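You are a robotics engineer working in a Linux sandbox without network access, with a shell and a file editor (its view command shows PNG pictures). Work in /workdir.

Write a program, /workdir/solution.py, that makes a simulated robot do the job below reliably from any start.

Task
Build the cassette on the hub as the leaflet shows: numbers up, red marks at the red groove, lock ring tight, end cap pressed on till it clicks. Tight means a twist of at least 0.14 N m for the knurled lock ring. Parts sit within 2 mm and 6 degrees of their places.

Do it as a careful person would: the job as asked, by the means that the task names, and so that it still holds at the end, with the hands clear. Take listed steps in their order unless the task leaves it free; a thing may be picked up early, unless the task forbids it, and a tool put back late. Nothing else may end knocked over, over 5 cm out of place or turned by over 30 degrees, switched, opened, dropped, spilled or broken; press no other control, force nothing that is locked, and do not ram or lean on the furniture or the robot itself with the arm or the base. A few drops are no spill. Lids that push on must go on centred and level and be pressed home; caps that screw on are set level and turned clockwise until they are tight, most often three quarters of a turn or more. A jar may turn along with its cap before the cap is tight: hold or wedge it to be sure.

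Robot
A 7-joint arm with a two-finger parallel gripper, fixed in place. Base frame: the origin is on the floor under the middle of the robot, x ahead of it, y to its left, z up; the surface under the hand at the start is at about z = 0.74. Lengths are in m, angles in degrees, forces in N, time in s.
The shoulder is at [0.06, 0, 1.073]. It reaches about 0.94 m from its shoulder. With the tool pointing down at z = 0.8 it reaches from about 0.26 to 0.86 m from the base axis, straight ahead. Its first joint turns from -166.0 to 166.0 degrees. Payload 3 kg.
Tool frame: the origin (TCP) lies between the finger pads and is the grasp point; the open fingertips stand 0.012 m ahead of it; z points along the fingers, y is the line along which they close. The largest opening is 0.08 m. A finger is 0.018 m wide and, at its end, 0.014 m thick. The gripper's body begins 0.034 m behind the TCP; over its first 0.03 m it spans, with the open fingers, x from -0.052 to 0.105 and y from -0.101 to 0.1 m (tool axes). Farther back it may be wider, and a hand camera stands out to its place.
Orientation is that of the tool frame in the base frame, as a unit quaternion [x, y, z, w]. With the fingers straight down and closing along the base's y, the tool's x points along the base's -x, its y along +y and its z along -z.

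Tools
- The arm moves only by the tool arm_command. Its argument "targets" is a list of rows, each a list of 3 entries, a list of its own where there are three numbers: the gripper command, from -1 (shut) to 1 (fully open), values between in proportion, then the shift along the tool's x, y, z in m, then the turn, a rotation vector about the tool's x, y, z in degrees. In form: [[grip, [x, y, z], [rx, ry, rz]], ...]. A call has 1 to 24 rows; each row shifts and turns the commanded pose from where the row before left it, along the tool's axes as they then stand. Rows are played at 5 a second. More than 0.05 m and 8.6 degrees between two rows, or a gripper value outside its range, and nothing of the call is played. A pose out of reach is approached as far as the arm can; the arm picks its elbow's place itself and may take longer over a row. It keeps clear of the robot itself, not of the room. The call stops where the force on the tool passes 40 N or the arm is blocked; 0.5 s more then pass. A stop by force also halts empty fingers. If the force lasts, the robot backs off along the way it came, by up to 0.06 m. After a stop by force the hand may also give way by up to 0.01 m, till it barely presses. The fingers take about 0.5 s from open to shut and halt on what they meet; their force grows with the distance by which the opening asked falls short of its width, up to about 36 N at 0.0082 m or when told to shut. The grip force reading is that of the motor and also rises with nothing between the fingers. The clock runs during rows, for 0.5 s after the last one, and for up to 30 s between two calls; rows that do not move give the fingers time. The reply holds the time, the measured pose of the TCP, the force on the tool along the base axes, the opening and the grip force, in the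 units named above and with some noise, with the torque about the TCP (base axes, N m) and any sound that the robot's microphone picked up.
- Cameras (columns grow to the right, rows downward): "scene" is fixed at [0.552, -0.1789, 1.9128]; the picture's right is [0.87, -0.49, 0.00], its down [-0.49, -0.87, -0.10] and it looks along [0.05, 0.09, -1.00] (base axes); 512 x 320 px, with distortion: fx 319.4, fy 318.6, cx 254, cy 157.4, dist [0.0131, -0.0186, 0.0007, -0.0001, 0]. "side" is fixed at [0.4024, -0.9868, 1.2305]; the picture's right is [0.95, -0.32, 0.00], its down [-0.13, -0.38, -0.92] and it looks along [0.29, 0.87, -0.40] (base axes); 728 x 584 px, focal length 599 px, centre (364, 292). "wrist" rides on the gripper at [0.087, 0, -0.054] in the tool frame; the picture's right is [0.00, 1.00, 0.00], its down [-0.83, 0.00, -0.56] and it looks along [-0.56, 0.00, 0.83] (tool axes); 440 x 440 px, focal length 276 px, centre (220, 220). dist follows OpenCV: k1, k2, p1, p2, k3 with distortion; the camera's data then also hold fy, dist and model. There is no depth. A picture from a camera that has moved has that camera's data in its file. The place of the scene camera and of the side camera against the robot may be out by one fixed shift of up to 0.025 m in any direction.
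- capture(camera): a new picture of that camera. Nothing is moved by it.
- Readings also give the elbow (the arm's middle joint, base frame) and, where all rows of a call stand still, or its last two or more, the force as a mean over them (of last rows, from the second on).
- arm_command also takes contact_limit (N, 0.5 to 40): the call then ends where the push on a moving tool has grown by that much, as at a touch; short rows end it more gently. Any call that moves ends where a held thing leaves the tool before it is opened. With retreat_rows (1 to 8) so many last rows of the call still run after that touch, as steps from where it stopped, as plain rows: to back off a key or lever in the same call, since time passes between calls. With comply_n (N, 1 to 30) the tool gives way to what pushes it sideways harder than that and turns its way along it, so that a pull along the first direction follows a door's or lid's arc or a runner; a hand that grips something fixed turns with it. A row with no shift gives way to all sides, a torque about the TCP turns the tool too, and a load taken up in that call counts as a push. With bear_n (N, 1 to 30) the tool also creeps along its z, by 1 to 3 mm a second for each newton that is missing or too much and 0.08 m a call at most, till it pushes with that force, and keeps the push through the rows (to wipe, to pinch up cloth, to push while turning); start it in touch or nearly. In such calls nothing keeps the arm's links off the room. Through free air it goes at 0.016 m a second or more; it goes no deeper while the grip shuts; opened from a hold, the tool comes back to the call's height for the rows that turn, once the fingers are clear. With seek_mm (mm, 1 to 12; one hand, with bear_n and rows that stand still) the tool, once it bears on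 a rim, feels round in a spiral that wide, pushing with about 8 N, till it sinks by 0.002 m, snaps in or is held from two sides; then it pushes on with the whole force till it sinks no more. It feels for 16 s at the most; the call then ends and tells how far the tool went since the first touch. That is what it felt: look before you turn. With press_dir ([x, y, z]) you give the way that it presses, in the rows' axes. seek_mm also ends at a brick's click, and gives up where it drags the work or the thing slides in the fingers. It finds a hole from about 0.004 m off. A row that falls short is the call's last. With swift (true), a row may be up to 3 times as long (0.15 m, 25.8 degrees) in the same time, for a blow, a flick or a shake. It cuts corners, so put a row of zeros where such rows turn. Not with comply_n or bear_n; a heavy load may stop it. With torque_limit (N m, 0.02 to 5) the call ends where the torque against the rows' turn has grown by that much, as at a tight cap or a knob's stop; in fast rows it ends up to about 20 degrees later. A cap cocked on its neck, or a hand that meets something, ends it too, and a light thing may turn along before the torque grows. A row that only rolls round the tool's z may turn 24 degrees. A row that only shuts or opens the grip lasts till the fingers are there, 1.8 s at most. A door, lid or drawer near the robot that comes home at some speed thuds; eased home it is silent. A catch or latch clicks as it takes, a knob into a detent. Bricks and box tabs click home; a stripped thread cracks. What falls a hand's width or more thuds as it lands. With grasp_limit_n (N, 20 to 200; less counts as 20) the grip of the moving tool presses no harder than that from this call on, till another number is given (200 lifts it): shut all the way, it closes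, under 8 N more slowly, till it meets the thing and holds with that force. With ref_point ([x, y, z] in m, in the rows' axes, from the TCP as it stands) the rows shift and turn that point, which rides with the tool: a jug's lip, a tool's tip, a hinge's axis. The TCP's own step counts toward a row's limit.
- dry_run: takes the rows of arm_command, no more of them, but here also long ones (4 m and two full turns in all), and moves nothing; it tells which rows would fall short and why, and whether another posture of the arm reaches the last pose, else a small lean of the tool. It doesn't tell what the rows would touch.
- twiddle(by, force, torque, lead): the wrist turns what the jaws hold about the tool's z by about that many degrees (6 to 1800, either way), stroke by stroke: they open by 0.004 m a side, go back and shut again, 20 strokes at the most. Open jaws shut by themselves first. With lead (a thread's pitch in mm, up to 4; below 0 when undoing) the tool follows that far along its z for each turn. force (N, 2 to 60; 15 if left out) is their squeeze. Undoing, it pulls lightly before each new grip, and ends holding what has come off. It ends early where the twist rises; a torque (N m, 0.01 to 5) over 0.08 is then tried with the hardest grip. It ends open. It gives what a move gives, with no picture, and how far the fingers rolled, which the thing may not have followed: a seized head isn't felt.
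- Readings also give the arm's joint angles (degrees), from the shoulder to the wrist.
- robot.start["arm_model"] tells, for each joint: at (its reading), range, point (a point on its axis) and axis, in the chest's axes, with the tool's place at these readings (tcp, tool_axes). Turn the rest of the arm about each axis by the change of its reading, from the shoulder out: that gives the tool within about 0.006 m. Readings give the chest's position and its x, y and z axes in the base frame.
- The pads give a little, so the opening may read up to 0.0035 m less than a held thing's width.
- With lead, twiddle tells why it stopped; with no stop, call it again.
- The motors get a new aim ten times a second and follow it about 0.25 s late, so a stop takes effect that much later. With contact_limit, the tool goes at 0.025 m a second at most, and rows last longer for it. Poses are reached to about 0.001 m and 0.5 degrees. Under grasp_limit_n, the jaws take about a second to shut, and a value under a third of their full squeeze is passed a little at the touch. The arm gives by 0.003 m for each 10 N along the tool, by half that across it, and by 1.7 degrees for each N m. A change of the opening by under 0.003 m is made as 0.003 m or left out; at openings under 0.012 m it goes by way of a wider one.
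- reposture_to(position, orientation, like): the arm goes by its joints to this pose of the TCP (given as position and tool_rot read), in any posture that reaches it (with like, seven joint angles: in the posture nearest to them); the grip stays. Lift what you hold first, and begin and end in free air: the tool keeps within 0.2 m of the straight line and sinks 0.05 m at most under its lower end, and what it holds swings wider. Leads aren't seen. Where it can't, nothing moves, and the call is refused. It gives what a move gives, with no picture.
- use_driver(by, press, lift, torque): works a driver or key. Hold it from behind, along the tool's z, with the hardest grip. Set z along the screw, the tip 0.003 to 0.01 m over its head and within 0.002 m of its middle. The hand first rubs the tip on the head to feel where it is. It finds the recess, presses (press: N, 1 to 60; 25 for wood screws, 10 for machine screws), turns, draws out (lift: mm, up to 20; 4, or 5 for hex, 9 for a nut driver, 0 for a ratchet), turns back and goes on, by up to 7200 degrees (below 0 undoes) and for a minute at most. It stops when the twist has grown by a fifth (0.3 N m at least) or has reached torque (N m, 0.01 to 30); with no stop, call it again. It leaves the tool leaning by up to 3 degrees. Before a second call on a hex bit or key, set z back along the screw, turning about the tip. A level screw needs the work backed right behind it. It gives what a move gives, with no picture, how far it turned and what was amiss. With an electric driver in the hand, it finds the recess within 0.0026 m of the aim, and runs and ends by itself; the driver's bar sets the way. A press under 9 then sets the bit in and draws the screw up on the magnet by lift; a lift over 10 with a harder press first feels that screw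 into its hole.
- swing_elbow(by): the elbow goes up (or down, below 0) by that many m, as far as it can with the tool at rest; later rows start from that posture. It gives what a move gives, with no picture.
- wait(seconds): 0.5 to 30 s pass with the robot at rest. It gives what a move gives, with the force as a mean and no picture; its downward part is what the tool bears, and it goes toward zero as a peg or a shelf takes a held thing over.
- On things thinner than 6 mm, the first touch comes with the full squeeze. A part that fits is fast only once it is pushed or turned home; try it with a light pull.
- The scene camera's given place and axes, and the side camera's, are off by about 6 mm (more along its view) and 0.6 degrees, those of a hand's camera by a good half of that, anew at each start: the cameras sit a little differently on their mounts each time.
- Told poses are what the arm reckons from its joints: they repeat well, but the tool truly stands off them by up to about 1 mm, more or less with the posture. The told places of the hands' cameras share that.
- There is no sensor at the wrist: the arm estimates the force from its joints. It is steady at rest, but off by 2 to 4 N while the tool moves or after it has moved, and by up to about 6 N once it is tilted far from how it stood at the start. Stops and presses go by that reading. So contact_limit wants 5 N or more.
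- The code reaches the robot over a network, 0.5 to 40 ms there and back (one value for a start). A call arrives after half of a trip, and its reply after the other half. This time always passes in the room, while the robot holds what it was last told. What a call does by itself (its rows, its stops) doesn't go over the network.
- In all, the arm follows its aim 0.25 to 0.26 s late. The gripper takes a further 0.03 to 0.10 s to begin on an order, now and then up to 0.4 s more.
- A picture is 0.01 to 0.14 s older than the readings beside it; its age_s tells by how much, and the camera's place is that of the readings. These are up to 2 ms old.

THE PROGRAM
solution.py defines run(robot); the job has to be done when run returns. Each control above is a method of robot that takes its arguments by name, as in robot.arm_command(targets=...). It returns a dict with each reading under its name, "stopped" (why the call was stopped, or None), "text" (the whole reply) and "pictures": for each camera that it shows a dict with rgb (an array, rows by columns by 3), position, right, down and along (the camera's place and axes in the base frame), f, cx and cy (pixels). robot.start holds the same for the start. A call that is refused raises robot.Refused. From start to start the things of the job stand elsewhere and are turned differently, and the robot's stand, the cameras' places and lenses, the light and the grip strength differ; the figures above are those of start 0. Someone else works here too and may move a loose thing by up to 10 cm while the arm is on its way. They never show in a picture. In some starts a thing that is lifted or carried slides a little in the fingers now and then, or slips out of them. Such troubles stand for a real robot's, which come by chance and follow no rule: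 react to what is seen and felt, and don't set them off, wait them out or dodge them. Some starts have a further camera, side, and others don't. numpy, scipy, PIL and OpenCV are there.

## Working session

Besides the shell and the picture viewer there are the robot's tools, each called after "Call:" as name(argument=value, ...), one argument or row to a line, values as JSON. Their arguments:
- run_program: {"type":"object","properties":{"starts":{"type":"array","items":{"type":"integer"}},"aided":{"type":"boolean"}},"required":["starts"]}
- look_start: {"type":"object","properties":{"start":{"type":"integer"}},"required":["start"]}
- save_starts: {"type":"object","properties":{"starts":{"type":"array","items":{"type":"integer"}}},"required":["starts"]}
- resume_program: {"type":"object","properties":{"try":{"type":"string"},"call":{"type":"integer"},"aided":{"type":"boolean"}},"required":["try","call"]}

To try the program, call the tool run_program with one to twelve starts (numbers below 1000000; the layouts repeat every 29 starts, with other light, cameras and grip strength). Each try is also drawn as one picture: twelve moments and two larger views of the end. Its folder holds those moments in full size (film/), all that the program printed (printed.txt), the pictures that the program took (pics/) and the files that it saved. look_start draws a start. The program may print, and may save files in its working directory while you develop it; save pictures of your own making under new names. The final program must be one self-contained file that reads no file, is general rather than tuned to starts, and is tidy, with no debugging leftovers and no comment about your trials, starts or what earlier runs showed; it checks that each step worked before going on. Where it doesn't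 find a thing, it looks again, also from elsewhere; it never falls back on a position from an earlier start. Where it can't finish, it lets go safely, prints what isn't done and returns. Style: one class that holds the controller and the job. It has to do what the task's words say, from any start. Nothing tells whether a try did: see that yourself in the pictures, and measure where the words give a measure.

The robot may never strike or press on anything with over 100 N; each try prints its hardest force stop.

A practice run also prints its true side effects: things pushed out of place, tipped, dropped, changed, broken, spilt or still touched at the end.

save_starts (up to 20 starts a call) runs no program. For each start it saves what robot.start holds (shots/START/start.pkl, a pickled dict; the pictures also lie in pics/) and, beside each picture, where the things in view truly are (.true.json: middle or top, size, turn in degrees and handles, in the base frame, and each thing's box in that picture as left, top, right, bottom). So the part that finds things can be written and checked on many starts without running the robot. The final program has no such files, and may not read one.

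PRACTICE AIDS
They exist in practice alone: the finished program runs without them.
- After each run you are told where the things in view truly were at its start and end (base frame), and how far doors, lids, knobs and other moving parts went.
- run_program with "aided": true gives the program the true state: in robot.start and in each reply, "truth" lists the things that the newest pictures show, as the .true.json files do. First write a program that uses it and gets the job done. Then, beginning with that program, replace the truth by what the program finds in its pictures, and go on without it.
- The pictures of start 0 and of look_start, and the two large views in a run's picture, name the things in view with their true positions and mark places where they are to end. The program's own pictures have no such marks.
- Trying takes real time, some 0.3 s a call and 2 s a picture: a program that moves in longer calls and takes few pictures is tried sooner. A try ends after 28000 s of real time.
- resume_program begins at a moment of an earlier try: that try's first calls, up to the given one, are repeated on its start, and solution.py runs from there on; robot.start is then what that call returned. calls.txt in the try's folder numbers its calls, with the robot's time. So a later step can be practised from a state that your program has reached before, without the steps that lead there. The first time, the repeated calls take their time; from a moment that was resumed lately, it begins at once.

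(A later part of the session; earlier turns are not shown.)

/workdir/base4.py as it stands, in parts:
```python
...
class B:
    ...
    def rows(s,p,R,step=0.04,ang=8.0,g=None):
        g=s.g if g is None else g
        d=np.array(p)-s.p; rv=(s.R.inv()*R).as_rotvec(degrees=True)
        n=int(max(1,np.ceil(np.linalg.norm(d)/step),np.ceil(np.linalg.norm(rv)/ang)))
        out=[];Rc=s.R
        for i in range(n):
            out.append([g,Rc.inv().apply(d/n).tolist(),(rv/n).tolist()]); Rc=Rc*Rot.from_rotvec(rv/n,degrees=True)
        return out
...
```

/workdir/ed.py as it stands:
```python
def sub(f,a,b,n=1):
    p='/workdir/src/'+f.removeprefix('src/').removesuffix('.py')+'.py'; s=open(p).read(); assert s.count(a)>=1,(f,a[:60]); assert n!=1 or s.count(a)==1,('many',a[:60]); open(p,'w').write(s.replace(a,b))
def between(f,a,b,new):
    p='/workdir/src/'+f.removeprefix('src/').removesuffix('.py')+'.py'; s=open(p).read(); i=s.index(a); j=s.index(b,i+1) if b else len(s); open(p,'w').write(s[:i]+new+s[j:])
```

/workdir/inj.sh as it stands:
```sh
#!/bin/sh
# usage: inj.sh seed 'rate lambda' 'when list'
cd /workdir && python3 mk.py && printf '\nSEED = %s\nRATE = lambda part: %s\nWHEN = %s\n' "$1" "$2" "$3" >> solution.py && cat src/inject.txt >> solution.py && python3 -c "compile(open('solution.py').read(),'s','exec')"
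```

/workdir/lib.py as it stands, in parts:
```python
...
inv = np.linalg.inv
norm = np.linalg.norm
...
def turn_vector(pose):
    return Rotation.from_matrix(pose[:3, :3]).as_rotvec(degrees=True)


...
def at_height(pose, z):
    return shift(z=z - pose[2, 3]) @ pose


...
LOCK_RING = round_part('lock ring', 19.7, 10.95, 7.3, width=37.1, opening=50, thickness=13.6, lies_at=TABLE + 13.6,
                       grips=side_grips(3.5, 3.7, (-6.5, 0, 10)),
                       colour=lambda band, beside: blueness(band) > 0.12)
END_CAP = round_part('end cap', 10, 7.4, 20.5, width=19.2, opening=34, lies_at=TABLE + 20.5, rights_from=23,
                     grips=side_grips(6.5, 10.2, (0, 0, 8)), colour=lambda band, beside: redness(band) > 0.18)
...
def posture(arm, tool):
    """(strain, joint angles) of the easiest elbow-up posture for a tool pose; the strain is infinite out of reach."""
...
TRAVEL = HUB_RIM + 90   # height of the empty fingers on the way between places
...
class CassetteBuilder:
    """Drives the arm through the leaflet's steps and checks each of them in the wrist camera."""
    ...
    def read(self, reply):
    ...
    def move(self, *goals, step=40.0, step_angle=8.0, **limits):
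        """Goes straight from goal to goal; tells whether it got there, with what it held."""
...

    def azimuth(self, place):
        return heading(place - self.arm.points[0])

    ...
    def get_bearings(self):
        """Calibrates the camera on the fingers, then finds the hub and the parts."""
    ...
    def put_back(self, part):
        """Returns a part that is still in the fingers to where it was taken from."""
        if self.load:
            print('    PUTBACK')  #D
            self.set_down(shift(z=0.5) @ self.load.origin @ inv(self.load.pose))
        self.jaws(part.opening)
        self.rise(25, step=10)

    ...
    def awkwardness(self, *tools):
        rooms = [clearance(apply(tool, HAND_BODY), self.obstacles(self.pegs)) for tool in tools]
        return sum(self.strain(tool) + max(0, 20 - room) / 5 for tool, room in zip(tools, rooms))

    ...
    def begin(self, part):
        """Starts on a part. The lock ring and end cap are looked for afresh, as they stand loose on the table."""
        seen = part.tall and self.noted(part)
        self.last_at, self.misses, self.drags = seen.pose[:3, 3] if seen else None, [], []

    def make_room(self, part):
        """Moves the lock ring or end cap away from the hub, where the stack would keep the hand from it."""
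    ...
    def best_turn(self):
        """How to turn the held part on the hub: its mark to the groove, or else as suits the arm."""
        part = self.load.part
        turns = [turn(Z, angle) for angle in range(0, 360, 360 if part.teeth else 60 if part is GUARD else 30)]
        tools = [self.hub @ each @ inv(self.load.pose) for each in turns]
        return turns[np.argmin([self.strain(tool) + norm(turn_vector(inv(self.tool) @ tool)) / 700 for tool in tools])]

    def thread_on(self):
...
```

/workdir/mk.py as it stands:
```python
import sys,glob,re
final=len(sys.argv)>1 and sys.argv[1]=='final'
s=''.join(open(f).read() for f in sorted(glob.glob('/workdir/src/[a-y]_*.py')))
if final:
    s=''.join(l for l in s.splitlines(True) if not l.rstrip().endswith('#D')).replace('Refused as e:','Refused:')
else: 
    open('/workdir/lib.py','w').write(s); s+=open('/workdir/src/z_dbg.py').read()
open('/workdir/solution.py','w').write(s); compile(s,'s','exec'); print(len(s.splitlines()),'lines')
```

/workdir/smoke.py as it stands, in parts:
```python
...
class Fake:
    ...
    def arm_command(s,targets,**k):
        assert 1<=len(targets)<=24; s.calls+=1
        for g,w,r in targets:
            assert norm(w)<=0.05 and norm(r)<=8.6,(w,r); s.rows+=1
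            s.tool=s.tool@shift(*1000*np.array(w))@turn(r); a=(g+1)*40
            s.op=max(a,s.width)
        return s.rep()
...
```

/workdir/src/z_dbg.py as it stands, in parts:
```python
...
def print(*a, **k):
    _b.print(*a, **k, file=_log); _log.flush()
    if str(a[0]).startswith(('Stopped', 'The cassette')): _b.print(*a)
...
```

```bash
cd /workdir && cat > e3.py <<'EOF'
from ed import *
sub('g_job','''    def azimuth(self, place):''','''    def effort(self, tool):
        """The strain of a tool pose, and a little for how far the wrist has to roll to get there."""
        strain, joints = posture(self.arm, tool)
        return strain if joints is None else strain + abs(joints[6] - self.reply['joint angles'][6]) / 300

    def azimuth(self, place):''')
sub('g_job','''        tools = [self.hub @ each @ inv(self.load.pose) for each in turns]
        return turns[np.argmin([self.strain(tool) + norm(turn_vector(inv(self.tool) @ tool)) / 700 for tool in tools])]
''','''        return min(turns, key=lambda each: self.effort(self.hub @ each @ inv(self.load.pose)))
''')
sub('g_job','''return sum(self.strain(tool) + max(0, 20 - room) / 5 for''','''return sum(self.effort(tool) + max(0, 20 - room) / 5 for''')
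EOF
python3 e3.py && cat > src/inject.txt <<'EOF'


# practice only: let parts fall at random moments of their carry, and go on after a failed step
ATTEMPTS = 9
_count = {}
_play = CassetteBuilder.play
def _pl(self, rows, **limits):
    load = self.load
    if load:
        if not hasattr(load, 'due'):
            key = (self.done, load.part.name); n = _count.get(key, 0)
            load.due = _rng.uniform(*WHEN) if _rng.random() < RATE(load.part) * (1 if n == 0 else 0.15) else np.inf
            _count[key] = n + 1
        if load.due < 0.2 * len(rows):
            n = max(0, min(int(load.due / 0.2), 21)); zero = [[0, 0, 0], [0, 0, 0]]
            shut, wide = float(np.clip(self.asked / 40 - 1, -1, 1)), min(1.0, (load.part.width + 5) / 40 - 1)
            rest = (rows[n:] + [zero] * 3)[:3]
            self.read(self.robot.arm_command(targets=[[shut, *r] for r in rows[:n]] + [[wide, *r] for r in rest]))
            self.aim = self.tool
            print('    INJECT', load.part.name, (self.tool @ load.pose)[:3, 3].round())
            load.due = np.inf
            _play(self, [zero] * 3)
            self.reply['stopped'] = 'the held thing left the tool'
            return False
        load.due -= 0.2 * len(rows) + 0.5
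    return _play(self, rows, **limits)
CassetteBuilder.play = _pl
def _build(self):
    import traceback
    self.get_bearings()
    for part in (LOCK_RING, END_CAP):
        self.begin(part)
        try: self.make_room(part)
        except Exception as e: print('Stopped:', e, traceback.format_exc() if type(e) is not RuntimeError else '')
    fails = 0
    while self.done < len(self.steps) and fails < 4:
        part, top = self.steps[self.done]
        print('*', part.name, self.reply['clock'])
        try:
            self.begin(part)
            (self.screw_on if part is LOCK_RING else self.press_on if part is END_CAP else self.stack)(part, top)
            self.done += 1
        except Exception as e:
            fails += 1
            print('Stopped:', e, traceback.format_exc() if type(e) is not RuntimeError else '')
            if self.load: self.put_back(part)
            gap = 0 if part.tall else part.thickness
            self.steps = self.steps[:self.done] + [(p, t - gap * (not p.tall)) for p, t in self.steps[self.done + 1:]]
    print('The cassette run ends, failed steps:', fails)
    self.move(at_height(self.aim, max(self.aim[2, 3], TRAVEL + 40)))
def run(robot):
    global _rng
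    _rng = np.random.default_rng([SEED, int(robot.start['pictures']['wrist']['rgb'].sum())])
    _build(CassetteBuilder(robot))
EOF
./inj.sh 1 '0.7 if part.tall else 0.25' '(0.5, 8.0)' && grep -h "left the tool" runs/036*/log.txt | head -5; python3 - <<'EOF'
import re,glob
for f in sorted(glob.glob('/workdir/runs/036*/log.txt')):
    print(f[14:27], [ (m[0][:8],m[1]) for m in re.findall(r'LOST ([^\[]*)\[(.*?)\]',open(f).read())])
EOF
```

```text
1564 lines
    STOP stopped in row 7: the held thing left the tool; the commanded pose is now t [573.    9.9 979.8] [-0.1, -2.0, -0.1]
    STOP stopped in row 3: the held thing left the tool; the commanded pose is now t [603.2 -50.1 924.7] [1.3, -1.2, 0.3]
    STOP stopped in row 5: the held thing left the tool; the commanded pose is now t [624.2 -49.7 910.4] [1.5, -0.7, 0.8]
    STOP stopped in row 2: the held thing left the tool; the commanded pose is now t [600.4 -98.1 949.3] [-1.2, 0.8, 0.3]
    STOP the held thing left the tool; the commanded pose is now the measured one [606.9 -27.7 979.4] [-0.8, -6.3, -0.3]
036_start100/ [('23T spro', '558. -12. 968.')]
036_start101/ []
036_start102/ []
036_start103/ []
036_start104/ [('spacer ', '600. -50. 915.'), ('20T spro', '602. -50. 901.')]
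036_start105/ []
036_start106/ []
036_start107/ [('18T spro', '608. -27. 967.')]
036_start108/ [('lock rin', '534. -37. 765.'), ('spacer ', '650. -50. 938.'), ('spacer ', '843.  32. 991.')]
036_start109/ []
036_start110/ []
036_start111/ [('spacer ', '599. -50. 970.')]
```

Call:
run_program(
  starts=[112,113,114,115,116,117,118,119,120,121,122,123],
)

```text
start 112: the program ran to its end; ended at 1182 s after 741 calls; force stops 0; side effects: none; picture: runs/044_start112/film.png
truly, at the start (base frame, m): spoke guard middle [0.8, 0.24, 0.765], turned -91.0 degrees; gold shim middle [0.699, 0.16, 0.765], turned -91.0 degrees; thirty-two tooth sprocket middle [0.713, -0.256, 0.765], turned -109.0 degrees; black spacer middle [0.563, 0.022, 0.765], turned -91.0 degrees; twenty-nine tooth sprocket middle [0.808, 0.075, 0.765], turned -41.0 degrees; black spacer middle [0.564, 0.097, 0.765], turned -91.0 degrees; twenty-six tooth sprocket middle [0.769, -0.402, 0.765], turned -54.0 degrees; black spacer middle [0.479, -0.255, 0.765], turned -74.0 degrees; twenty-three tooth sprocket middle [0.663, 0.061, 0.765], turned -116.0 degrees; black spacer middle [0.499, -0.327, 0.765], turned -74.0 degrees; twenty tooth sprocket middle [0.651, -0.461, 0.765], turned -14.0 degrees; black spacer middle [0.519, -0.4, 0.765], turned -74.0 degrees; eighteen tooth sprocket middle [0.656, 0.272, 0.765], turned -61.0 degrees; black spacer middle [0.54, -0.472, 0.765], turned -74.0 degrees; sixteen tooth sprocket middle [0.57, -0.249, 0.765], turned -129.0 degrees; black spacer middle [0.565, 0.242, 0.765], turned -91.0 degrees
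truly, at the end (base frame, m): spoke guard middle [0.6, -0.1, 0.85], turned -120.0 degrees; gold shim middle [0.6, -0.101, 0.853], turned -110.0 degrees; thirty-two tooth sprocket middle [0.6, -0.1, 0.855], turned -90.0 degrees; black spacer middle [0.601, -0.1, 0.882], turned 16.0 degrees; twenty-nine tooth sprocket middle [0.6, -0.1, 0.859], turned -90.0 degrees; black spacer middle [0.599, -0.1, 0.865], turned -153.0 degrees; twenty-six tooth sprocket middle [0.6, -0.1, 0.863], turned -90.0 degrees; black spacer middle [0.6, -0.101, 0.878], turned -24.0 degrees; twenty-three tooth sprocket middle [0.6, -0.1, 0.868], turned -90.0 degrees; black spacer middle [0.601, -0.1, 0.87], turned -22.0 degrees; twenty tooth sprocket middle [0.6, -0.1, 0.872], turned -90.0 degrees; black spacer middle [0.6, -0.101, 0.857], turned -21.0 degrees; eighteen tooth sprocket middle [0.6, -0.1, 0.876], turned -90.0 degrees; black spacer middle [0.601, -0.1, 0.874], turned -33.0 degrees; sixteen tooth sprocket middle [0.599, -0.1, 0.88], turned -90.0 degrees; black spacer middle [0.6, -0.1, 0.861], turned -141.0 degrees
The cassette run ends, failed steps: 0

start 113: the program ran to its end; ended at 1191 s after 761 calls; force stops 0; side effects: none; picture: runs/044_start113/film.png
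truly, at the start (base frame, m): spoke guard middle [0.709, 0.202, 0.765], turned -100.0 degrees; gold shim middle [0.596, 0.14, 0.765], turned -100.0 degrees; thirty-two tooth sprocket middle [0.712, -0.354, 0.765], turned -117.0 degrees; black spacer middle [0.438, 0.026, 0.765], turned -100.0 degrees; twenty-nine tooth sprocket middle [0.689, 0.038, 0.765], turned -50.0 degrees; black spacer middle [0.452, 0.1, 0.765], turned -100.0 degrees; twenty-six tooth sprocket middle [0.75, -0.505, 0.765], turned -62.0 degrees; black spacer middle [0.481, -0.322, 0.765], turned -82.0 degrees; twenty-three tooth sprocket middle [0.544, 0.049, 0.765], turned -125.0 degrees; black spacer middle [0.491, -0.397, 0.765], turned -82.0 degrees; twenty tooth sprocket middle [0.624, -0.548, 0.765], turned -22.0 degrees; black spacer middle [0.502, -0.471, 0.765], turned -82.0 degrees; eighteen tooth sprocket middle [0.571, 0.257, 0.765], turned -70.0 degrees; black spacer middle [0.513, -0.545, 0.765], turned -82.0 degrees; sixteen tooth sprocket middle [0.572, -0.328, 0.765], turned -137.0 degrees; black spacer middle [0.477, 0.243, 0.765], turned -100.0 degrees
truly, at the end (base frame, m): spoke guard middle [0.6, -0.15, 0.85], turned -120.0 degrees; gold shim middle [0.6, -0.151, 0.853], turned -137.0 degrees; thirty-two tooth sprocket middle [0.6, -0.15, 0.855], turned -90.0 degrees; black spacer middle [0.6, -0.151, 0.882], turned -90.0 degrees; twenty-nine tooth sprocket middle [0.6, -0.15, 0.859], turned -90.0 degrees; black spacer middle [0.599, -0.15, 0.878], turned -170.0 degrees; twenty-six tooth sprocket middle [0.6, -0.15, 0.863], turned -90.0 degrees; black spacer middle [0.601, -0.15, 0.861], turned -36.0 degrees; twenty-three tooth sprocket middle [0.6, -0.15, 0.868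], turned -90.0 degrees; black spacer middle [0.6, -0.15, 0.857], turned -29.0 degrees; twenty tooth sprocket middle [0.6, -0.15, 0.872], turned -90.0 degrees; black spacer middle [0.6, -0.15, 0.865], turned -30.0 degrees; eighteen tooth sprocket middle [0.6, -0.15, 0.876], turned -90.0 degrees; black spacer middle [0.6, -0.151, 0.874], turned -52.0 degrees; sixteen tooth sprocket middle [0.599, -0.15, 0.88], turned -90.0 degrees; black spacer middle [0.599, -0.15, 0.87], turned 170.0 degrees
The cassette run ends, failed steps: 0

start 114: the program ran to its end; ended at 1099 s after 664 calls; force stops 0; side effects: none; picture: runs/044_start114/film.png
truly, at the start (base frame, m): spoke guard middle [0.688, 0.268, 0.765], turned -92.0 degrees; gold shim middle [0.585, 0.19, 0.765], turned -92.0 degrees; thirty-two tooth sprocket middle [0.678, -0.312, 0.765], turned -127.0 degrees; black spacer middle [0.447, 0.053, 0.765], turned -92.0 degrees; twenty-nine tooth sprocket middle [0.693, 0.103, 0.765], turned -42.0 degrees; black spacer middle [0.449, 0.128, 0.765], turned -92.0 degrees; twenty-six tooth sprocket middle [0.687, -0.468, 0.765], turned -72.0 degrees; black spacer middle [0.456, -0.239, 0.765], turned -92.0 degrees; twenty-three tooth sprocket middle [0.548, 0.091, 0.765], turned -117.0 degrees; black spacer middle [0.453, -0.314, 0.765], turned -92.0 degrees; twenty tooth sprocket middle [0.556, -0.488, 0.765], turned -32.0 degrees; black spacer middle [0.45, -0.389, 0.765], turned -92.0 degrees; eighteen tooth sprocket middle [0.543, 0.302, 0.765], turned -62.0 degrees; black spacer middle [0.447, -0.464, 0.765], turned -92.0 degrees; sixteen tooth sprocket middle [0.544, -0.261, 0.765], turned -147.0 degrees; black spacer middle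 [0.453, 0.273, 0.765], turned -92.0 degrees
truly, at the end (base frame, m): spoke guard middle [0.65, -0.1, 0.85], turned -120.0 degrees; gold shim middle [0.649, -0.1, 0.853], turned -120.0 degrees; thirty-two tooth sprocket middle [0.65, -0.1, 0.855], turned -90.0 degrees; black spacer middle [0.65, -0.101, 0.878], turned -101.0 degrees; twenty-nine tooth sprocket middle [0.65, -0.1, 0.859], turned -89.0 degrees; black spacer middle [0.65, -0.101, 0.87], turned -101.0 degrees; twenty-six tooth sprocket middle [0.65, -0.1, 0.863], turned -90.0 degrees; black spacer middle [0.65, -0.101, 0.865], turned -122.0 degrees; twenty-three tooth sprocket middle [0.65, -0.1, 0.868], turned -90.0 degrees; black spacer middle [0.65, -0.101, 0.857], turned -21.0 degrees; twenty tooth sprocket middle [0.65, -0.1, 0.872], turned -90.0 degrees; black spacer middle [0.65, -0.1, 0.861], turned -17.0 degrees; eighteen tooth sprocket middle [0.65, -0.1, 0.876], turned -90.0 degrees; black spacer middle [0.65, -0.101, 0.874], turned -33.0 degrees; sixteen tooth sprocket middle [0.649, -0.1, 0.88], turned -90.0 degrees; black spacer middle [0.649, -0.101, 0.882], turned -141.0 degrees
The cassette run ends, failed steps: 0

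start 115: the program ran to its end; ended at 1186 s after 744 calls; force stops 0; side effects: none; picture: runs/044_start115/film.png
truly, at the start (base frame, m): spoke guard middle [0.775, 0.346, 0.765], turned -78.0 degrees; gold shim middle [0.694, 0.246, 0.765], turned -78.0 degrees; thirty-two tooth sprocket middle [0.817, -0.262, 0.765], turned -129.0 degrees; black spacer middle [0.591, 0.082, 0.765], turned -78.0 degrees; twenty-nine tooth sprocket middle [0.819, 0.186, 0.765], turned -28.0 degrees; black spacer middle [0.575, 0.155, 0.765], turned -78.0 degrees; twenty-six tooth sprocket middle [0.821, -0.418, 0.765], turned -74.0 degrees; black spacer middle [0.596, -0.183, 0.765], turned -94.0 degrees; twenty-three tooth sprocket middle [0.68, 0.142, 0.765], turned -103.0 degrees; black spacer middle [0.591, -0.258, 0.765], turned -94.0 degrees; twenty tooth sprocket middle [0.69, -0.434, 0.765], turned -34.0 degrees; black spacer middle [0.586, -0.333, 0.765], turned -94.0 degrees; eighteen tooth sprocket middle [0.627, 0.345, 0.765], turned -48.0 degrees; black spacer middle [0.581, -0.408, 0.765], turned -94.0 degrees; sixteen tooth sprocket middle [0.684, -0.208, 0.765], turned -149.0 degrees; black spacer middle [0.546, 0.297, 0.765], turned -78.0 degrees
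truly, at the end (base frame, m): spoke guard middle [0.65, -0.05, 0.85], turned -120.0 degrees; gold shim middle [0.65, -0.051, 0.853], turned -96.0 degrees; thirty-two tooth sprocket middle [0.65, -0.05, 0.855], turned -90.0 degrees; black spacer middle [0.65, -0.051, 0.878], turned -91.0 degrees; twenty-nine tooth sprocket middle [0.65, -0.05, 0.859], turned -90.0 degrees; black spacer middle [0.649, -0.05, 0.87], turned -157.0 degrees; twenty-six tooth sprocket middle [0.65, -0.05, 0.863], turned -90.0 degrees; black spacer middle [0.651, -0.05, 0.865], turned -23.0 degrees; twenty-three tooth sprocket middle [0.65, -0.05, 0.868], turned -90.0 degrees; black spacer middle [0.65, -0.051, 0.857], turned -79.0 degrees; twenty tooth sprocket middle [0.65, -0.05, 0.872], turned -90.0 degrees; black spacer middle [0.65, -0.05, 0.861], turned -54.0 degrees; eighteen tooth sprocket middle [0.65, -0.05, 0.876], turned -90.0 degrees; black spacer middle [0.65, -0.05, 0.874], turned -60.0 degrees; sixteen tooth sprocket middle [0.649, -0.05, 0.88], turned -90.0 degrees; black spacer middle [0.65, -0.05, 0.882], turned -129.0 degrees
The cassette run ends, failed steps: 0

start 116: the program ran to its end; ended at 1405 s after 880 calls; force stops 1, the hardest at 40 N; side effects: none; picture: runs/044_start116/film.png
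truly, at the start (base frame, m): spoke guard middle [0.693, 0.269, 0.765], turned -95.0 degrees; gold shim middle [0.586, 0.198, 0.765], turned -95.0 degrees; thirty-two tooth sprocket middle [0.681, -0.313, 0.765], turned -108.0 degrees; black spacer middle [0.439, 0.071, 0.765], turned -95.0 degrees; twenty-nine tooth sprocket middle [0.688, 0.104, 0.765], turned -45.0 degrees; black spacer middle [0.446, 0.146, 0.765], turned -95.0 degrees; twenty-six tooth sprocket middle [0.741, -0.457, 0.765], turned -53.0 degrees; black spacer middle [0.447, -0.317, 0.765], turned -73.0 degrees; twenty-three tooth sprocket middle [0.542, 0.102, 0.765], turned -120.0 degrees; black spacer middle [0.469, -0.389, 0.765], turned -73.0 degrees; twenty tooth sprocket middle [0.624, -0.519, 0.765], turned -13.0 degrees; black spacer middle [0.491, -0.461, 0.765], turned -73.0 degrees; eighteen tooth sprocket middle [0.552, 0.312, 0.765], turned -65.0 degrees; black spacer middle [0.513, -0.532, 0.765], turned -73.0 degrees; sixteen tooth sprocket middle [0.538, -0.309, 0.765], turned -128.0 degrees; black spacer middle [0.459, 0.29, 0.765], turned -95.0 degrees
truly, at the end (base frame, m): spoke guard middle [0.6, -0.1, 0.85], turned -120.0 degrees; gold shim middle [0.6, -0.101, 0.853], turned -125.0 degrees; thirty-two tooth sprocket middle [0.6, -0.1, 0.855], turned -90.0 degrees; black spacer middle [0.6, -0.101, 0.878], turned -81.0 degrees; twenty-nine tooth sprocket middle [0.6, -0.1, 0.859], turned -90.0 degrees; black spacer middle [0.599, -0.101, 0.874], turned -161.0 degrees; twenty-six tooth sprocket middle [0.6, -0.1, 0.863], turned -90.0 degrees; black spacer middle [0.601, -0.1, 0.857], turned 7.0 degrees; twenty-three tooth sprocket middle [0.6, -0.1, 0.868], turned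 -90.0 degrees; black spacer middle [0.601, -0.101, 0.861], turned -29.0 degrees; twenty tooth sprocket middle [0.6, -0.1, 0.872], turned -90.0 degrees; black spacer middle [0.6, -0.1, 0.865], turned -23.0 degrees; eighteen tooth sprocket middle [0.6, -0.1, 0.876], turned -90.0 degrees; black spacer middle [0.6, -0.1, 0.87], turned -33.0 degrees; sixteen tooth sprocket middle [0.599, -0.1, 0.88], turned -90.0 degrees; black spacer middle [0.6, -0.101, 0.882], turned -134.0 degrees
The cassette run ends, failed steps: 0

start 117: the program ran to its end; ended at 2113 s after 1358 calls; force stops 1, the hardest at 40 N; side effects: none; picture: runs/044_start117/film.png
truly, at the start (base frame, m): spoke guard middle [0.752, 0.366, 0.765], turned -89.0 degrees; gold shim middle [0.654, 0.283, 0.765], turned -89.0 degrees; thirty-two tooth sprocket middle [0.749, -0.206, 0.765], turned -128.0 degrees; black spacer middle [0.522, 0.141, 0.765], turned -89.0 degrees; twenty-nine tooth sprocket middle [0.765, 0.201, 0.765], turned -39.0 degrees; black spacer middle [0.52, 0.216, 0.765], turned -89.0 degrees; twenty-six tooth sprocket middle [0.756, -0.362, 0.765], turned -73.0 degrees; black spacer middle [0.527, -0.131, 0.765], turned -93.0 degrees; twenty-three tooth sprocket middle [0.621, 0.183, 0.765], turned -114.0 degrees; black spacer middle [0.524, -0.206, 0.765], turned -93.0 degrees; twenty tooth sprocket middle [0.625, -0.38, 0.765], turned -33.0 degrees; black spacer middle [0.52, -0.281, 0.765], turned -93.0 degrees; eighteen tooth sprocket middle [0.606, 0.393, 0.765], turned -59.0 degrees; black spacer middle [0.516, -0.356, 0.765], turned -93.0 degrees; sixteen tooth sprocket middle [0.616, -0.154, 0.765], turned -148.0 degrees; black spacer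 middle [0.517, 0.361, 0.765], turned -89.0 degrees
truly, at the end (base frame, m): spoke guard middle [0.6, 0.0, 0.85], turned -120.0 degrees; thirty-two tooth sprocket middle [0.6, 0.0, 0.855], turned -90.0 degrees; black spacer middle [0.6, -0.001, 0.878], turned -119.0 degrees; twenty-nine tooth sprocket middle [0.6, 0.0, 0.859], turned -90.0 degrees; black spacer middle [0.6, -0.001, 0.874], turned -149.0 degrees; twenty-six tooth sprocket middle [0.6, 0.0, 0.863], turned -90.0 degrees; black spacer middle [0.6, 0.0, 0.882], turned -20.0 degrees; twenty-three tooth sprocket middle [0.6, 0.0, 0.868], turned -90.0 degrees; black spacer middle [0.6, -0.001, 0.857], turned -23.0 degrees; twenty tooth sprocket middle [0.6, 0.0, 0.872], turned -90.0 degrees; black spacer middle [0.6, -0.001, 0.865], turned -52.0 degrees; eighteen tooth sprocket middle [0.6, 0.0, 0.876], turned -90.0 degrees; black spacer middle [0.601, 0.0, 0.861], turned -33.0 degrees; sixteen tooth sprocket middle [0.599, 0.0, 0.88], turned -90.0 degrees; black spacer middle [0.6, 0.0, 0.87], turned -140.0 degrees; fourteen tooth sprocket middle [0.599, 0.0, 0.884], turned -90.0 degrees
Stopped: the lock ring is not tight 
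The cassette run ends, failed steps: 1

start 118: the program ran to its end; ended at 1235 s after 798 calls; force stops 0; side effects: none; picture: runs/044_start118/film.png
truly, at the start (base frame, m): spoke guard middle [0.684, 0.351, 0.765], turned -85.0 degrees; gold shim middle [0.593, 0.261, 0.765], turned -85.0 degrees; thirty-two tooth sprocket middle [0.655, -0.178, 0.765], turned -114.0 degrees; black spacer middle [0.471, 0.109, 0.765], turned -85.0 degrees; twenty-nine tooth sprocket middle [0.71, 0.187, 0.765], turned -35.0 degrees; black spacer middle [0.464, 0.183, 0.765], turned -85.0 degrees; twenty-six tooth sprocket middle [0.699, -0.327, 0.765], turned -59.0 degrees; black spacer middle [0.422, -0.157, 0.765], turned -79.0 degrees; twenty-three tooth sprocket middle [0.567, 0.159, 0.765], turned -110.0 degrees; black spacer middle [0.436, -0.231, 0.765], turned -79.0 degrees; twenty tooth sprocket middle [0.576, -0.376, 0.765], turned -19.0 degrees; black spacer middle [0.45, -0.304, 0.765], turned -79.0 degrees; eighteen tooth sprocket middle [0.537, 0.367, 0.765], turned -55.0 degrees; black spacer middle [0.464, -0.378, 0.765], turned -79.0 degrees; sixteen tooth sprocket middle [0.513, -0.158, 0.765], turned -134.0 degrees; black spacer middle [0.451, 0.328, 0.765], turned -85.0 degrees
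truly, at the end (base frame, m): spoke guard middle [0.6, -0.001, 0.85], turned -121.0 degrees; gold shim middle [0.6, -0.001, 0.853], turned -109.0 degrees; thirty-two tooth sprocket middle [0.6, 0.0, 0.855], turned -90.0 degrees; black spacer middle [0.6, -0.001, 0.878], turned -135.0 degrees; twenty-nine tooth sprocket middle [0.6, 0.0, 0.859], turned -90.0 degrees; black spacer middle [0.6, -0.001, 0.861], turned -145.0 degrees; twenty-six tooth sprocket middle [0.6, 0.0, 0.863], turned -90.0 degrees; black spacer middle [0.6, 0.0, 0.87], turned -81.0 degrees; twenty-three tooth sprocket middle [0.6, 0.0, 0.868], turned -90.0 degrees; black spacer middle [0.601, -0.001, 0.874], turned -58.0 degrees; twenty tooth sprocket middle [0.6, 0.0, 0.872], turned -90.0 degrees; black spacer middle [0.601, 0.0, 0.857], turned 0.0 degrees; eighteen tooth sprocket middle [0.6, 0.0, 0.876], turned -90.0 degrees; black spacer middle [0.6, 0.0, 0.865], turned -20.0 degrees; sixteen tooth sprocket middle [0.599, 0.0, 0.88], turned -90.0 degrees; black spacer middle [0.6, -0.001, 0.882], turned -135.0 degrees
The cassette run ends, failed steps: 0

start 119: the program ran to its end; ended at 1232 s after 765 calls; force stops 0; side effects: none; picture: runs/044_start119/film.png
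truly, at the start (base frame, m): spoke guard middle [0.749, 0.134, 0.765], turned -89.0 degrees; gold shim middle [0.651, 0.051, 0.765], turned -89.0 degrees; thirty-two tooth sprocket middle [0.714, -0.437, 0.765], turned -130.0 degrees; black spacer middle [0.519, -0.092, 0.765], turned -89.0 degrees; twenty-nine tooth sprocket middle [0.763, -0.03, 0.765], turned -39.0 degrees; black spacer middle [0.517, -0.017, 0.765], turned -89.0 degrees; twenty-six tooth sprocket middle [0.716, -0.593, 0.765], turned -75.0 degrees; black spacer middle [0.496, -0.353, 0.765], turned -95.0 degrees; twenty-three tooth sprocket middle [0.618, -0.049, 0.765], turned -114.0 degrees; black spacer middle [0.489, -0.428, 0.765], turned -95.0 degrees; twenty tooth sprocket middle [0.584, -0.606, 0.765], turned -35.0 degrees; black spacer middle [0.483, -0.503, 0.765], turned -95.0 degrees; eighteen tooth sprocket middle [0.603, 0.161, 0.765], turned -59.0 degrees; black spacer middle [0.476, -0.577, 0.765], turned -95.0 degrees; sixteen tooth sprocket middle [0.583, -0.379, 0.765], turned -150.0 degrees; black spacer middle [0.514, 0.128, 0.765], turned -89.0 degrees
truly, at the end (base frame, m): spoke guard middle [0.6, -0.2, 0.85], turned -120.0 degrees; gold shim middle [0.6, -0.201, 0.853], turned -102.0 degrees; thirty-two tooth sprocket middle [0.6, -0.2, 0.855], turned -90.0 degrees; black spacer middle [0.599, -0.2, 0.882], turned -138.0 degrees; twenty-nine tooth sprocket middle [0.6, -0.2, 0.859], turned -90.0 degrees; black spacer middle [0.599, -0.2, 0.874], turned -179.0 degrees; twenty-six tooth sprocket middle [0.6, -0.2, 0.863], turned -90.0 degrees; black spacer middle [0.6, -0.2, 0.861], turned -60.0 degrees; twenty-three tooth sprocket middle [0.6, -0.2, 0.868],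 turned -90.0 degrees; black spacer middle [0.601, -0.201, 0.857], turned -59.0 degrees; twenty tooth sprocket middle [0.6, -0.2, 0.872], turned -90.0 degrees; black spacer middle [0.6, -0.201, 0.87], turned -55.0 degrees; eighteen tooth sprocket middle [0.6, -0.2, 0.876], turned -90.0 degrees; black spacer middle [0.6, -0.201, 0.865], turned -65.0 degrees; sixteen tooth sprocket middle [0.599, -0.2, 0.88], turned -90.0 degrees; black spacer middle [0.6, -0.201, 0.878], turned -138.0 degrees
The cassette run ends, failed steps: 0

start 120: the program ran to its end; ended at 1398 s after 852 calls; force stops 0; side effects: none; picture: runs/044_start120/film.png
truly, at the start (base frame, m): spoke guard middle [0.649, 0.217, 0.765], turned -72.0 degrees; gold shim middle [0.578, 0.11, 0.765], turned -72.0 degrees; thirty-two tooth sprocket middle [0.735, -0.37, 0.765], turned -115.0 degrees; black spacer middle [0.492, -0.064, 0.765], turned -72.0 degrees; twenty-nine tooth sprocket middle [0.708, 0.063, 0.765], turned -22.0 degrees; black spacer middle [0.469, 0.007, 0.765], turned -72.0 degrees; twenty-six tooth sprocket middle [0.776, -0.52, 0.765], turned -60.0 degrees; black spacer middle [0.502, -0.345, 0.765], turned -80.0 degrees; twenty-three tooth sprocket middle [0.575, 0.005, 0.765], turned -97.0 degrees; black spacer middle [0.515, -0.419, 0.765], turned -80.0 degrees; twenty tooth sprocket middle [0.653, -0.567, 0.765], turned -20.0 degrees; black spacer middle [0.528, -0.493, 0.765], turned -80.0 degrees; eighteen tooth sprocket middle [0.501, 0.202, 0.765], turned -42.0 degrees; black spacer middle [0.541, -0.567, 0.765], turned -80.0 degrees; sixteen tooth sprocket middle [0.593, -0.348, 0.765], turned -135.0 degrees; black spacer middle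 [0.425, 0.145, 0.765], turned -72.0 degrees
truly, at the end (base frame, m): spoke guard middle [0.6, -0.15, 0.85], turned -120.0 degrees; gold shim middle [0.6, -0.151, 0.853], turned -102.0 degrees; thirty-two tooth sprocket middle [0.6, -0.15, 0.855], turned -90.0 degrees; black spacer middle [0.599, -0.15, 0.882], turned -142.0 degrees; twenty-nine tooth sprocket middle [0.6, -0.15, 0.859], turned -90.0 degrees; black spacer middle [0.6, -0.15, 0.878], turned -63.0 degrees; twenty-six tooth sprocket middle [0.6, -0.15, 0.863], turned -90.0 degrees; black spacer middle [0.601, -0.15, 0.857], turned -30.0 degrees; twenty-three tooth sprocket middle [0.6, -0.15, 0.868], turned -90.0 degrees; black spacer middle [0.601, -0.15, 0.865], turned -28.0 degrees; twenty tooth sprocket middle [0.6, -0.15, 0.872], turned -90.0 degrees; black spacer middle [0.6, -0.151, 0.87], turned -60.0 degrees; eighteen tooth sprocket middle [0.6, -0.15, 0.876], turned -90.0 degrees; black spacer middle [0.6, -0.15, 0.874], turned -31.0 degrees; sixteen tooth sprocket middle [0.599, -0.15, 0.88], turned -90.0 degrees; black spacer middle [0.599, -0.151, 0.861], turned -142.0 degrees
The cassette run ends, failed steps: 0

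start 121: the program ran to its end; ended at 1351 s after 824 calls; force stops 1, the hardest at 40 N; side effects: none; picture: runs/044_start121/film.png
truly, at the start (base frame, m): spoke guard middle [0.764, 0.124, 0.765], turned -96.0 degrees; gold shim middle [0.656, 0.054, 0.765], turned -96.0 degrees; thirty-two tooth sprocket middle [0.678, -0.39, 0.765], turned -108.0 degrees; black spacer middle [0.507, -0.072, 0.765], turned -96.0 degrees; twenty-nine tooth sprocket middle [0.757, -0.041, 0.765], turned -46.0 degrees; black spacer middle [0.515, 0.003, 0.765], turned -96.0 degrees; twenty-six tooth sprocket middle [0.737, -0.534, 0.765], turned -53.0 degrees; black spacer middle [0.444, -0.394, 0.765], turned -73.0 degrees; twenty-three tooth sprocket middle [0.611, -0.042, 0.765], turned -121.0 degrees; black spacer middle [0.466, -0.465, 0.765], turned -73.0 degrees; twenty tooth sprocket middle [0.62, -0.596, 0.765], turned -13.0 degrees; black spacer middle [0.487, -0.537, 0.765], turned -73.0 degrees; eighteen tooth sprocket middle [0.623, 0.168, 0.765], turned -66.0 degrees; black spacer middle [0.509, -0.609, 0.765], turned -73.0 degrees; sixteen tooth sprocket middle [0.535, -0.385, 0.765], turned -128.0 degrees; black spacer middle [0.53, 0.147, 0.765], turned -96.0 degrees
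truly, at the end (base frame, m): spoke guard middle [0.6, -0.2, 0.85], turned -119.0 degrees; gold shim middle [0.6, -0.201, 0.853], turned -115.0 degrees; thirty-two tooth sprocket middle [0.6, -0.2, 0.855], turned -89.0 degrees; black spacer middle [0.599, -0.201, 0.878], turned -144.0 degrees; twenty-nine tooth sprocket middle [0.6, -0.2, 0.859], turned -90.0 degrees; black spacer middle [0.6, -0.2, 0.857], turned -174.0 degrees; twenty-six tooth sprocket middle [0.6, -0.2, 0.863], turned -90.0 degrees; black spacer middle [0.601, -0.2, 0.861], turned -22.0 degrees; twenty-three tooth sprocket middle [0.6, -0.2, 0.868], turned -90.0 degrees; black spacer middle [0.6, -0.2, 0.874], turned -22.0 degrees; twenty tooth sprocket middle [0.6, -0.2, 0.872], turned -89.0 degrees; black spacer middle [0.6, -0.201, 0.865], turned -52.0 degrees; eighteen tooth sprocket middle [0.6, -0.2, 0.876], turned -90.0 degrees; black spacer middle [0.6, -0.201, 0.882], turned -49.0 degrees; sixteen tooth sprocket middle [0.599, -0.2, 0.88], turned -90.0 degrees; black spacer middle [0.6, -0.2, 0.87], turned -162.0 degrees
The cassette run ends, failed steps: 0

start 122: the program ran to its end; ended at 2214 s after 1179 calls; force stops 0; side effects: none; picture: runs/044_start122/film.png
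truly, at the start (base frame, m): spoke guard middle [0.712, 0.176, 0.765], turned -91.0 degrees; gold shim middle [0.611, 0.097, 0.765], turned -91.0 degrees; thirty-two tooth sprocket middle [0.719, -0.425, 0.765], turned -136.0 degrees; black spacer middle [0.473, -0.04, 0.765], turned -91.0 degrees; twenty-nine tooth sprocket middle [0.719, 0.011, 0.765], turned -41.0 degrees; black spacer middle [0.474, 0.035, 0.765], turned -91.0 degrees; twenty-six tooth sprocket middle [0.705, -0.581, 0.765], turned -81.0 degrees; black spacer middle [0.51, -0.32, 0.765], turned -101.0 degrees; twenty-three tooth sprocket middle [0.574, -0.001, 0.765], turned -116.0 degrees; black spacer middle [0.496, -0.394, 0.765], turned -101.0 degrees; twenty tooth sprocket middle [0.573, -0.581, 0.765], turned -41.0 degrees; black spacer middle [0.482, -0.468, 0.765], turned -101.0 degrees; eighteen tooth sprocket middle [0.568, 0.209, 0.765], turned -61.0 degrees; black spacer middle [0.468, -0.541, 0.765], turned -101.0 degrees; sixteen tooth sprocket middle [0.594, -0.355, 0.765], turned -156.0 degrees; black spacer middle [0.477, 0.18, 0.765], turned -91.0 degrees
truly, at the end (base frame, m): spoke guard middle [0.6, -0.2, 0.85], turned -120.0 degrees; gold shim middle [0.6, -0.201, 0.853], turned -108.0 degrees; thirty-two tooth sprocket middle [0.6, -0.2, 0.855], turned -90.0 degrees; black spacer middle [0.599, -0.201, 0.878], turned -112.0 degrees; twenty-nine tooth sprocket middle [0.6, -0.2, 0.859], turned -90.0 degrees; black spacer middle [0.599, -0.2, 0.865], turned 180.0 degrees; twenty-six tooth sprocket middle [0.6, -0.2, 0.863], turned -90.0 degrees; black spacer middle [0.6, -0.2, 0.861], turned -61.0 degrees; twenty-three tooth sprocket middle [0.6, -0.2, 0.868],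 turned -90.0 degrees; black spacer middle [0.6, -0.201, 0.857], turned -79.0 degrees; twenty tooth sprocket middle [0.6, -0.2, 0.872], turned -90.0 degrees; black spacer middle [0.58, -0.272, 0.746], turned 46.0 degrees; eighteen tooth sprocket middle [0.6, -0.2, 0.876], turned -90.0 degrees; black spacer middle [0.6, -0.201, 0.874], turned -80.0 degrees; sixteen tooth sprocket middle [0.599, -0.2, 0.88], turned -90.0 degrees; black spacer middle [0.599, -0.2, 0.87], turned 179.0 degrees
Stopped: the spacer did not go on 
Stopped: the 14T sprocket was not found 
The cassette run ends, failed steps: 2

start 123: the program ran to its end; ended at 1602 s after 896 calls; force stops 0; side effects: none; picture: runs/044_start123/film.png
truly, at the start (base frame, m): spoke guard middle [0.748, 0.375, 0.765], turned -91.0 degrees; gold shim middle [0.647, 0.296, 0.765], turned -91.0 degrees; thirty-two tooth sprocket middle [0.754, -0.247, 0.765], turned -127.0 degrees; black spacer middle [0.511, 0.158, 0.765], turned -91.0 degrees; twenty-nine tooth sprocket middle [0.756, 0.21, 0.765], turned -41.0 degrees; black spacer middle [0.512, 0.233, 0.765], turned -91.0 degrees; twenty-six tooth sprocket middle [0.763, -0.402, 0.765], turned -72.0 degrees; black spacer middle [0.532, -0.174, 0.765], turned -92.0 degrees; twenty-three tooth sprocket middle [0.611, 0.197, 0.765], turned -116.0 degrees; black spacer middle [0.529, -0.249, 0.765], turned -92.0 degrees; twenty tooth sprocket middle [0.632, -0.422, 0.765], turned -32.0 degrees; black spacer middle [0.526, -0.324, 0.765], turned -92.0 degrees; eighteen tooth sprocket middle [0.604, 0.407, 0.765], turned -61.0 degrees; black spacer middle [0.523, -0.399, 0.765], turned -92.0 degrees; sixteen tooth sprocket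 middle [0.62, -0.196, 0.765], turned -147.0 degrees; black spacer middle [0.513, 0.378, 0.765], turned -91.0 degrees
truly, at the end (base frame, m): spoke guard middle [0.65, 0.0, 0.85], turned -120.0 degrees; gold shim middle [0.65, -0.001, 0.853], turned -101.0 degrees; thirty-two tooth sprocket middle [0.65, 0.0, 0.855], turned -90.0 degrees; black spacer middle [0.65, -0.001, 0.88], turned -121.0 degrees; twenty-nine tooth sprocket middle [0.65, 0.0, 0.859], turned -90.0 degrees; black spacer middle [0.649, -0.001, 0.876], turned -151.0 degrees; twenty-six tooth sprocket middle [0.65, 0.0, 0.863], turned -90.0 degrees; black spacer middle [0.65, -0.001, 0.865], turned -113.0 degrees; twenty-three tooth sprocket middle [0.65, 0.0, 0.868], turned -90.0 degrees; black spacer middle [0.651, -0.001, 0.857], turned -22.0 degrees; twenty tooth sprocket middle [0.689, -0.479, 0.753], turned -26.0 degrees; black spacer middle [0.65, -0.001, 0.861], turned -53.0 degrees; eighteen tooth sprocket middle [0.65, 0.0, 0.874], turned -90.0 degrees; black spacer middle [0.651, 0.0, 0.87], turned -29.0 degrees; sixteen tooth sprocket middle [0.649, 0.0, 0.878], turned -90.0 degrees; black spacer middle [0.649, -0.001, 0.872], turned -141.0 degrees
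Stopped: cannot reshape array of size 0 into shape (0,2) Traceback (most recent call last):
  File "solution.py", line 1609, in _build
    (self.screw_on if part is LOCK_RING else self.press_on if part is END_CAP else self.stack)(part, top)
    ~~~~~~~~~~~~~~~~~~~~~~~~~~~~~~~~~~~~~~~~~~~~~~~~~~~~~~~~~~~~~~~~~~~~~~~~~~~~~~~~~~~~~~~~~~^^^^^^^^^^^
  File "solution.py", line 1434, in stack
    elif guided := self.thread_on():
                   ~~~~~~~~~~~~~~^^
  File "solution.py", line 1380, in thread_on
    if not (self.carry(tool(part.thickness + 24)) and sight()):
                                                      ~~~~~^^
  File "solution.py", line 1375, in sight
    hub = hub_in(picture, hub, picture.tool @ load.pose)
  File "solution.py", line 633, in hub_in
    hub = best_pose(picture, hub_outline(picture, hub, part), around(hub, reach, 0.3))
  File "solution.py", line 170, in best_pose
    return poses[agreements(picture, outline, poses).argmax()]
                 ~~~~~~~~~~^^^^^^^^^^^^^^^^^^^^^^^^^
  File "solution.py", line 165, in agreements
    return np.concatenate([agreement(picture, outline, poses[i:i + 1000]) for i in range(0, len(poses), 1000)])
                           ~~~~~~~~~^^^^^^^^^^^^^^^^^^^^^^^^^^^^^^^^^^^^^
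  File "solution.py", line 158, in agreement
    grain, seen = sample(picture.grain, pixels), in_sight(picture, pixels)
                  ~~~~~~^^^^^^^^^^^^^^^^^^^^^^^
  File "solution.py", line 128, in sample
    grid = pixels.reshape(-1, pixels.shape[-2], 2).astype(np.float32)
           ~~~~~~~~~~~~~~^^^^^^^^^^^^^^^^^^^^^^^^^
ValueError: cannot reshape array of size 0 into shape (0,2)

The cassette run ends, failed steps: 1
```

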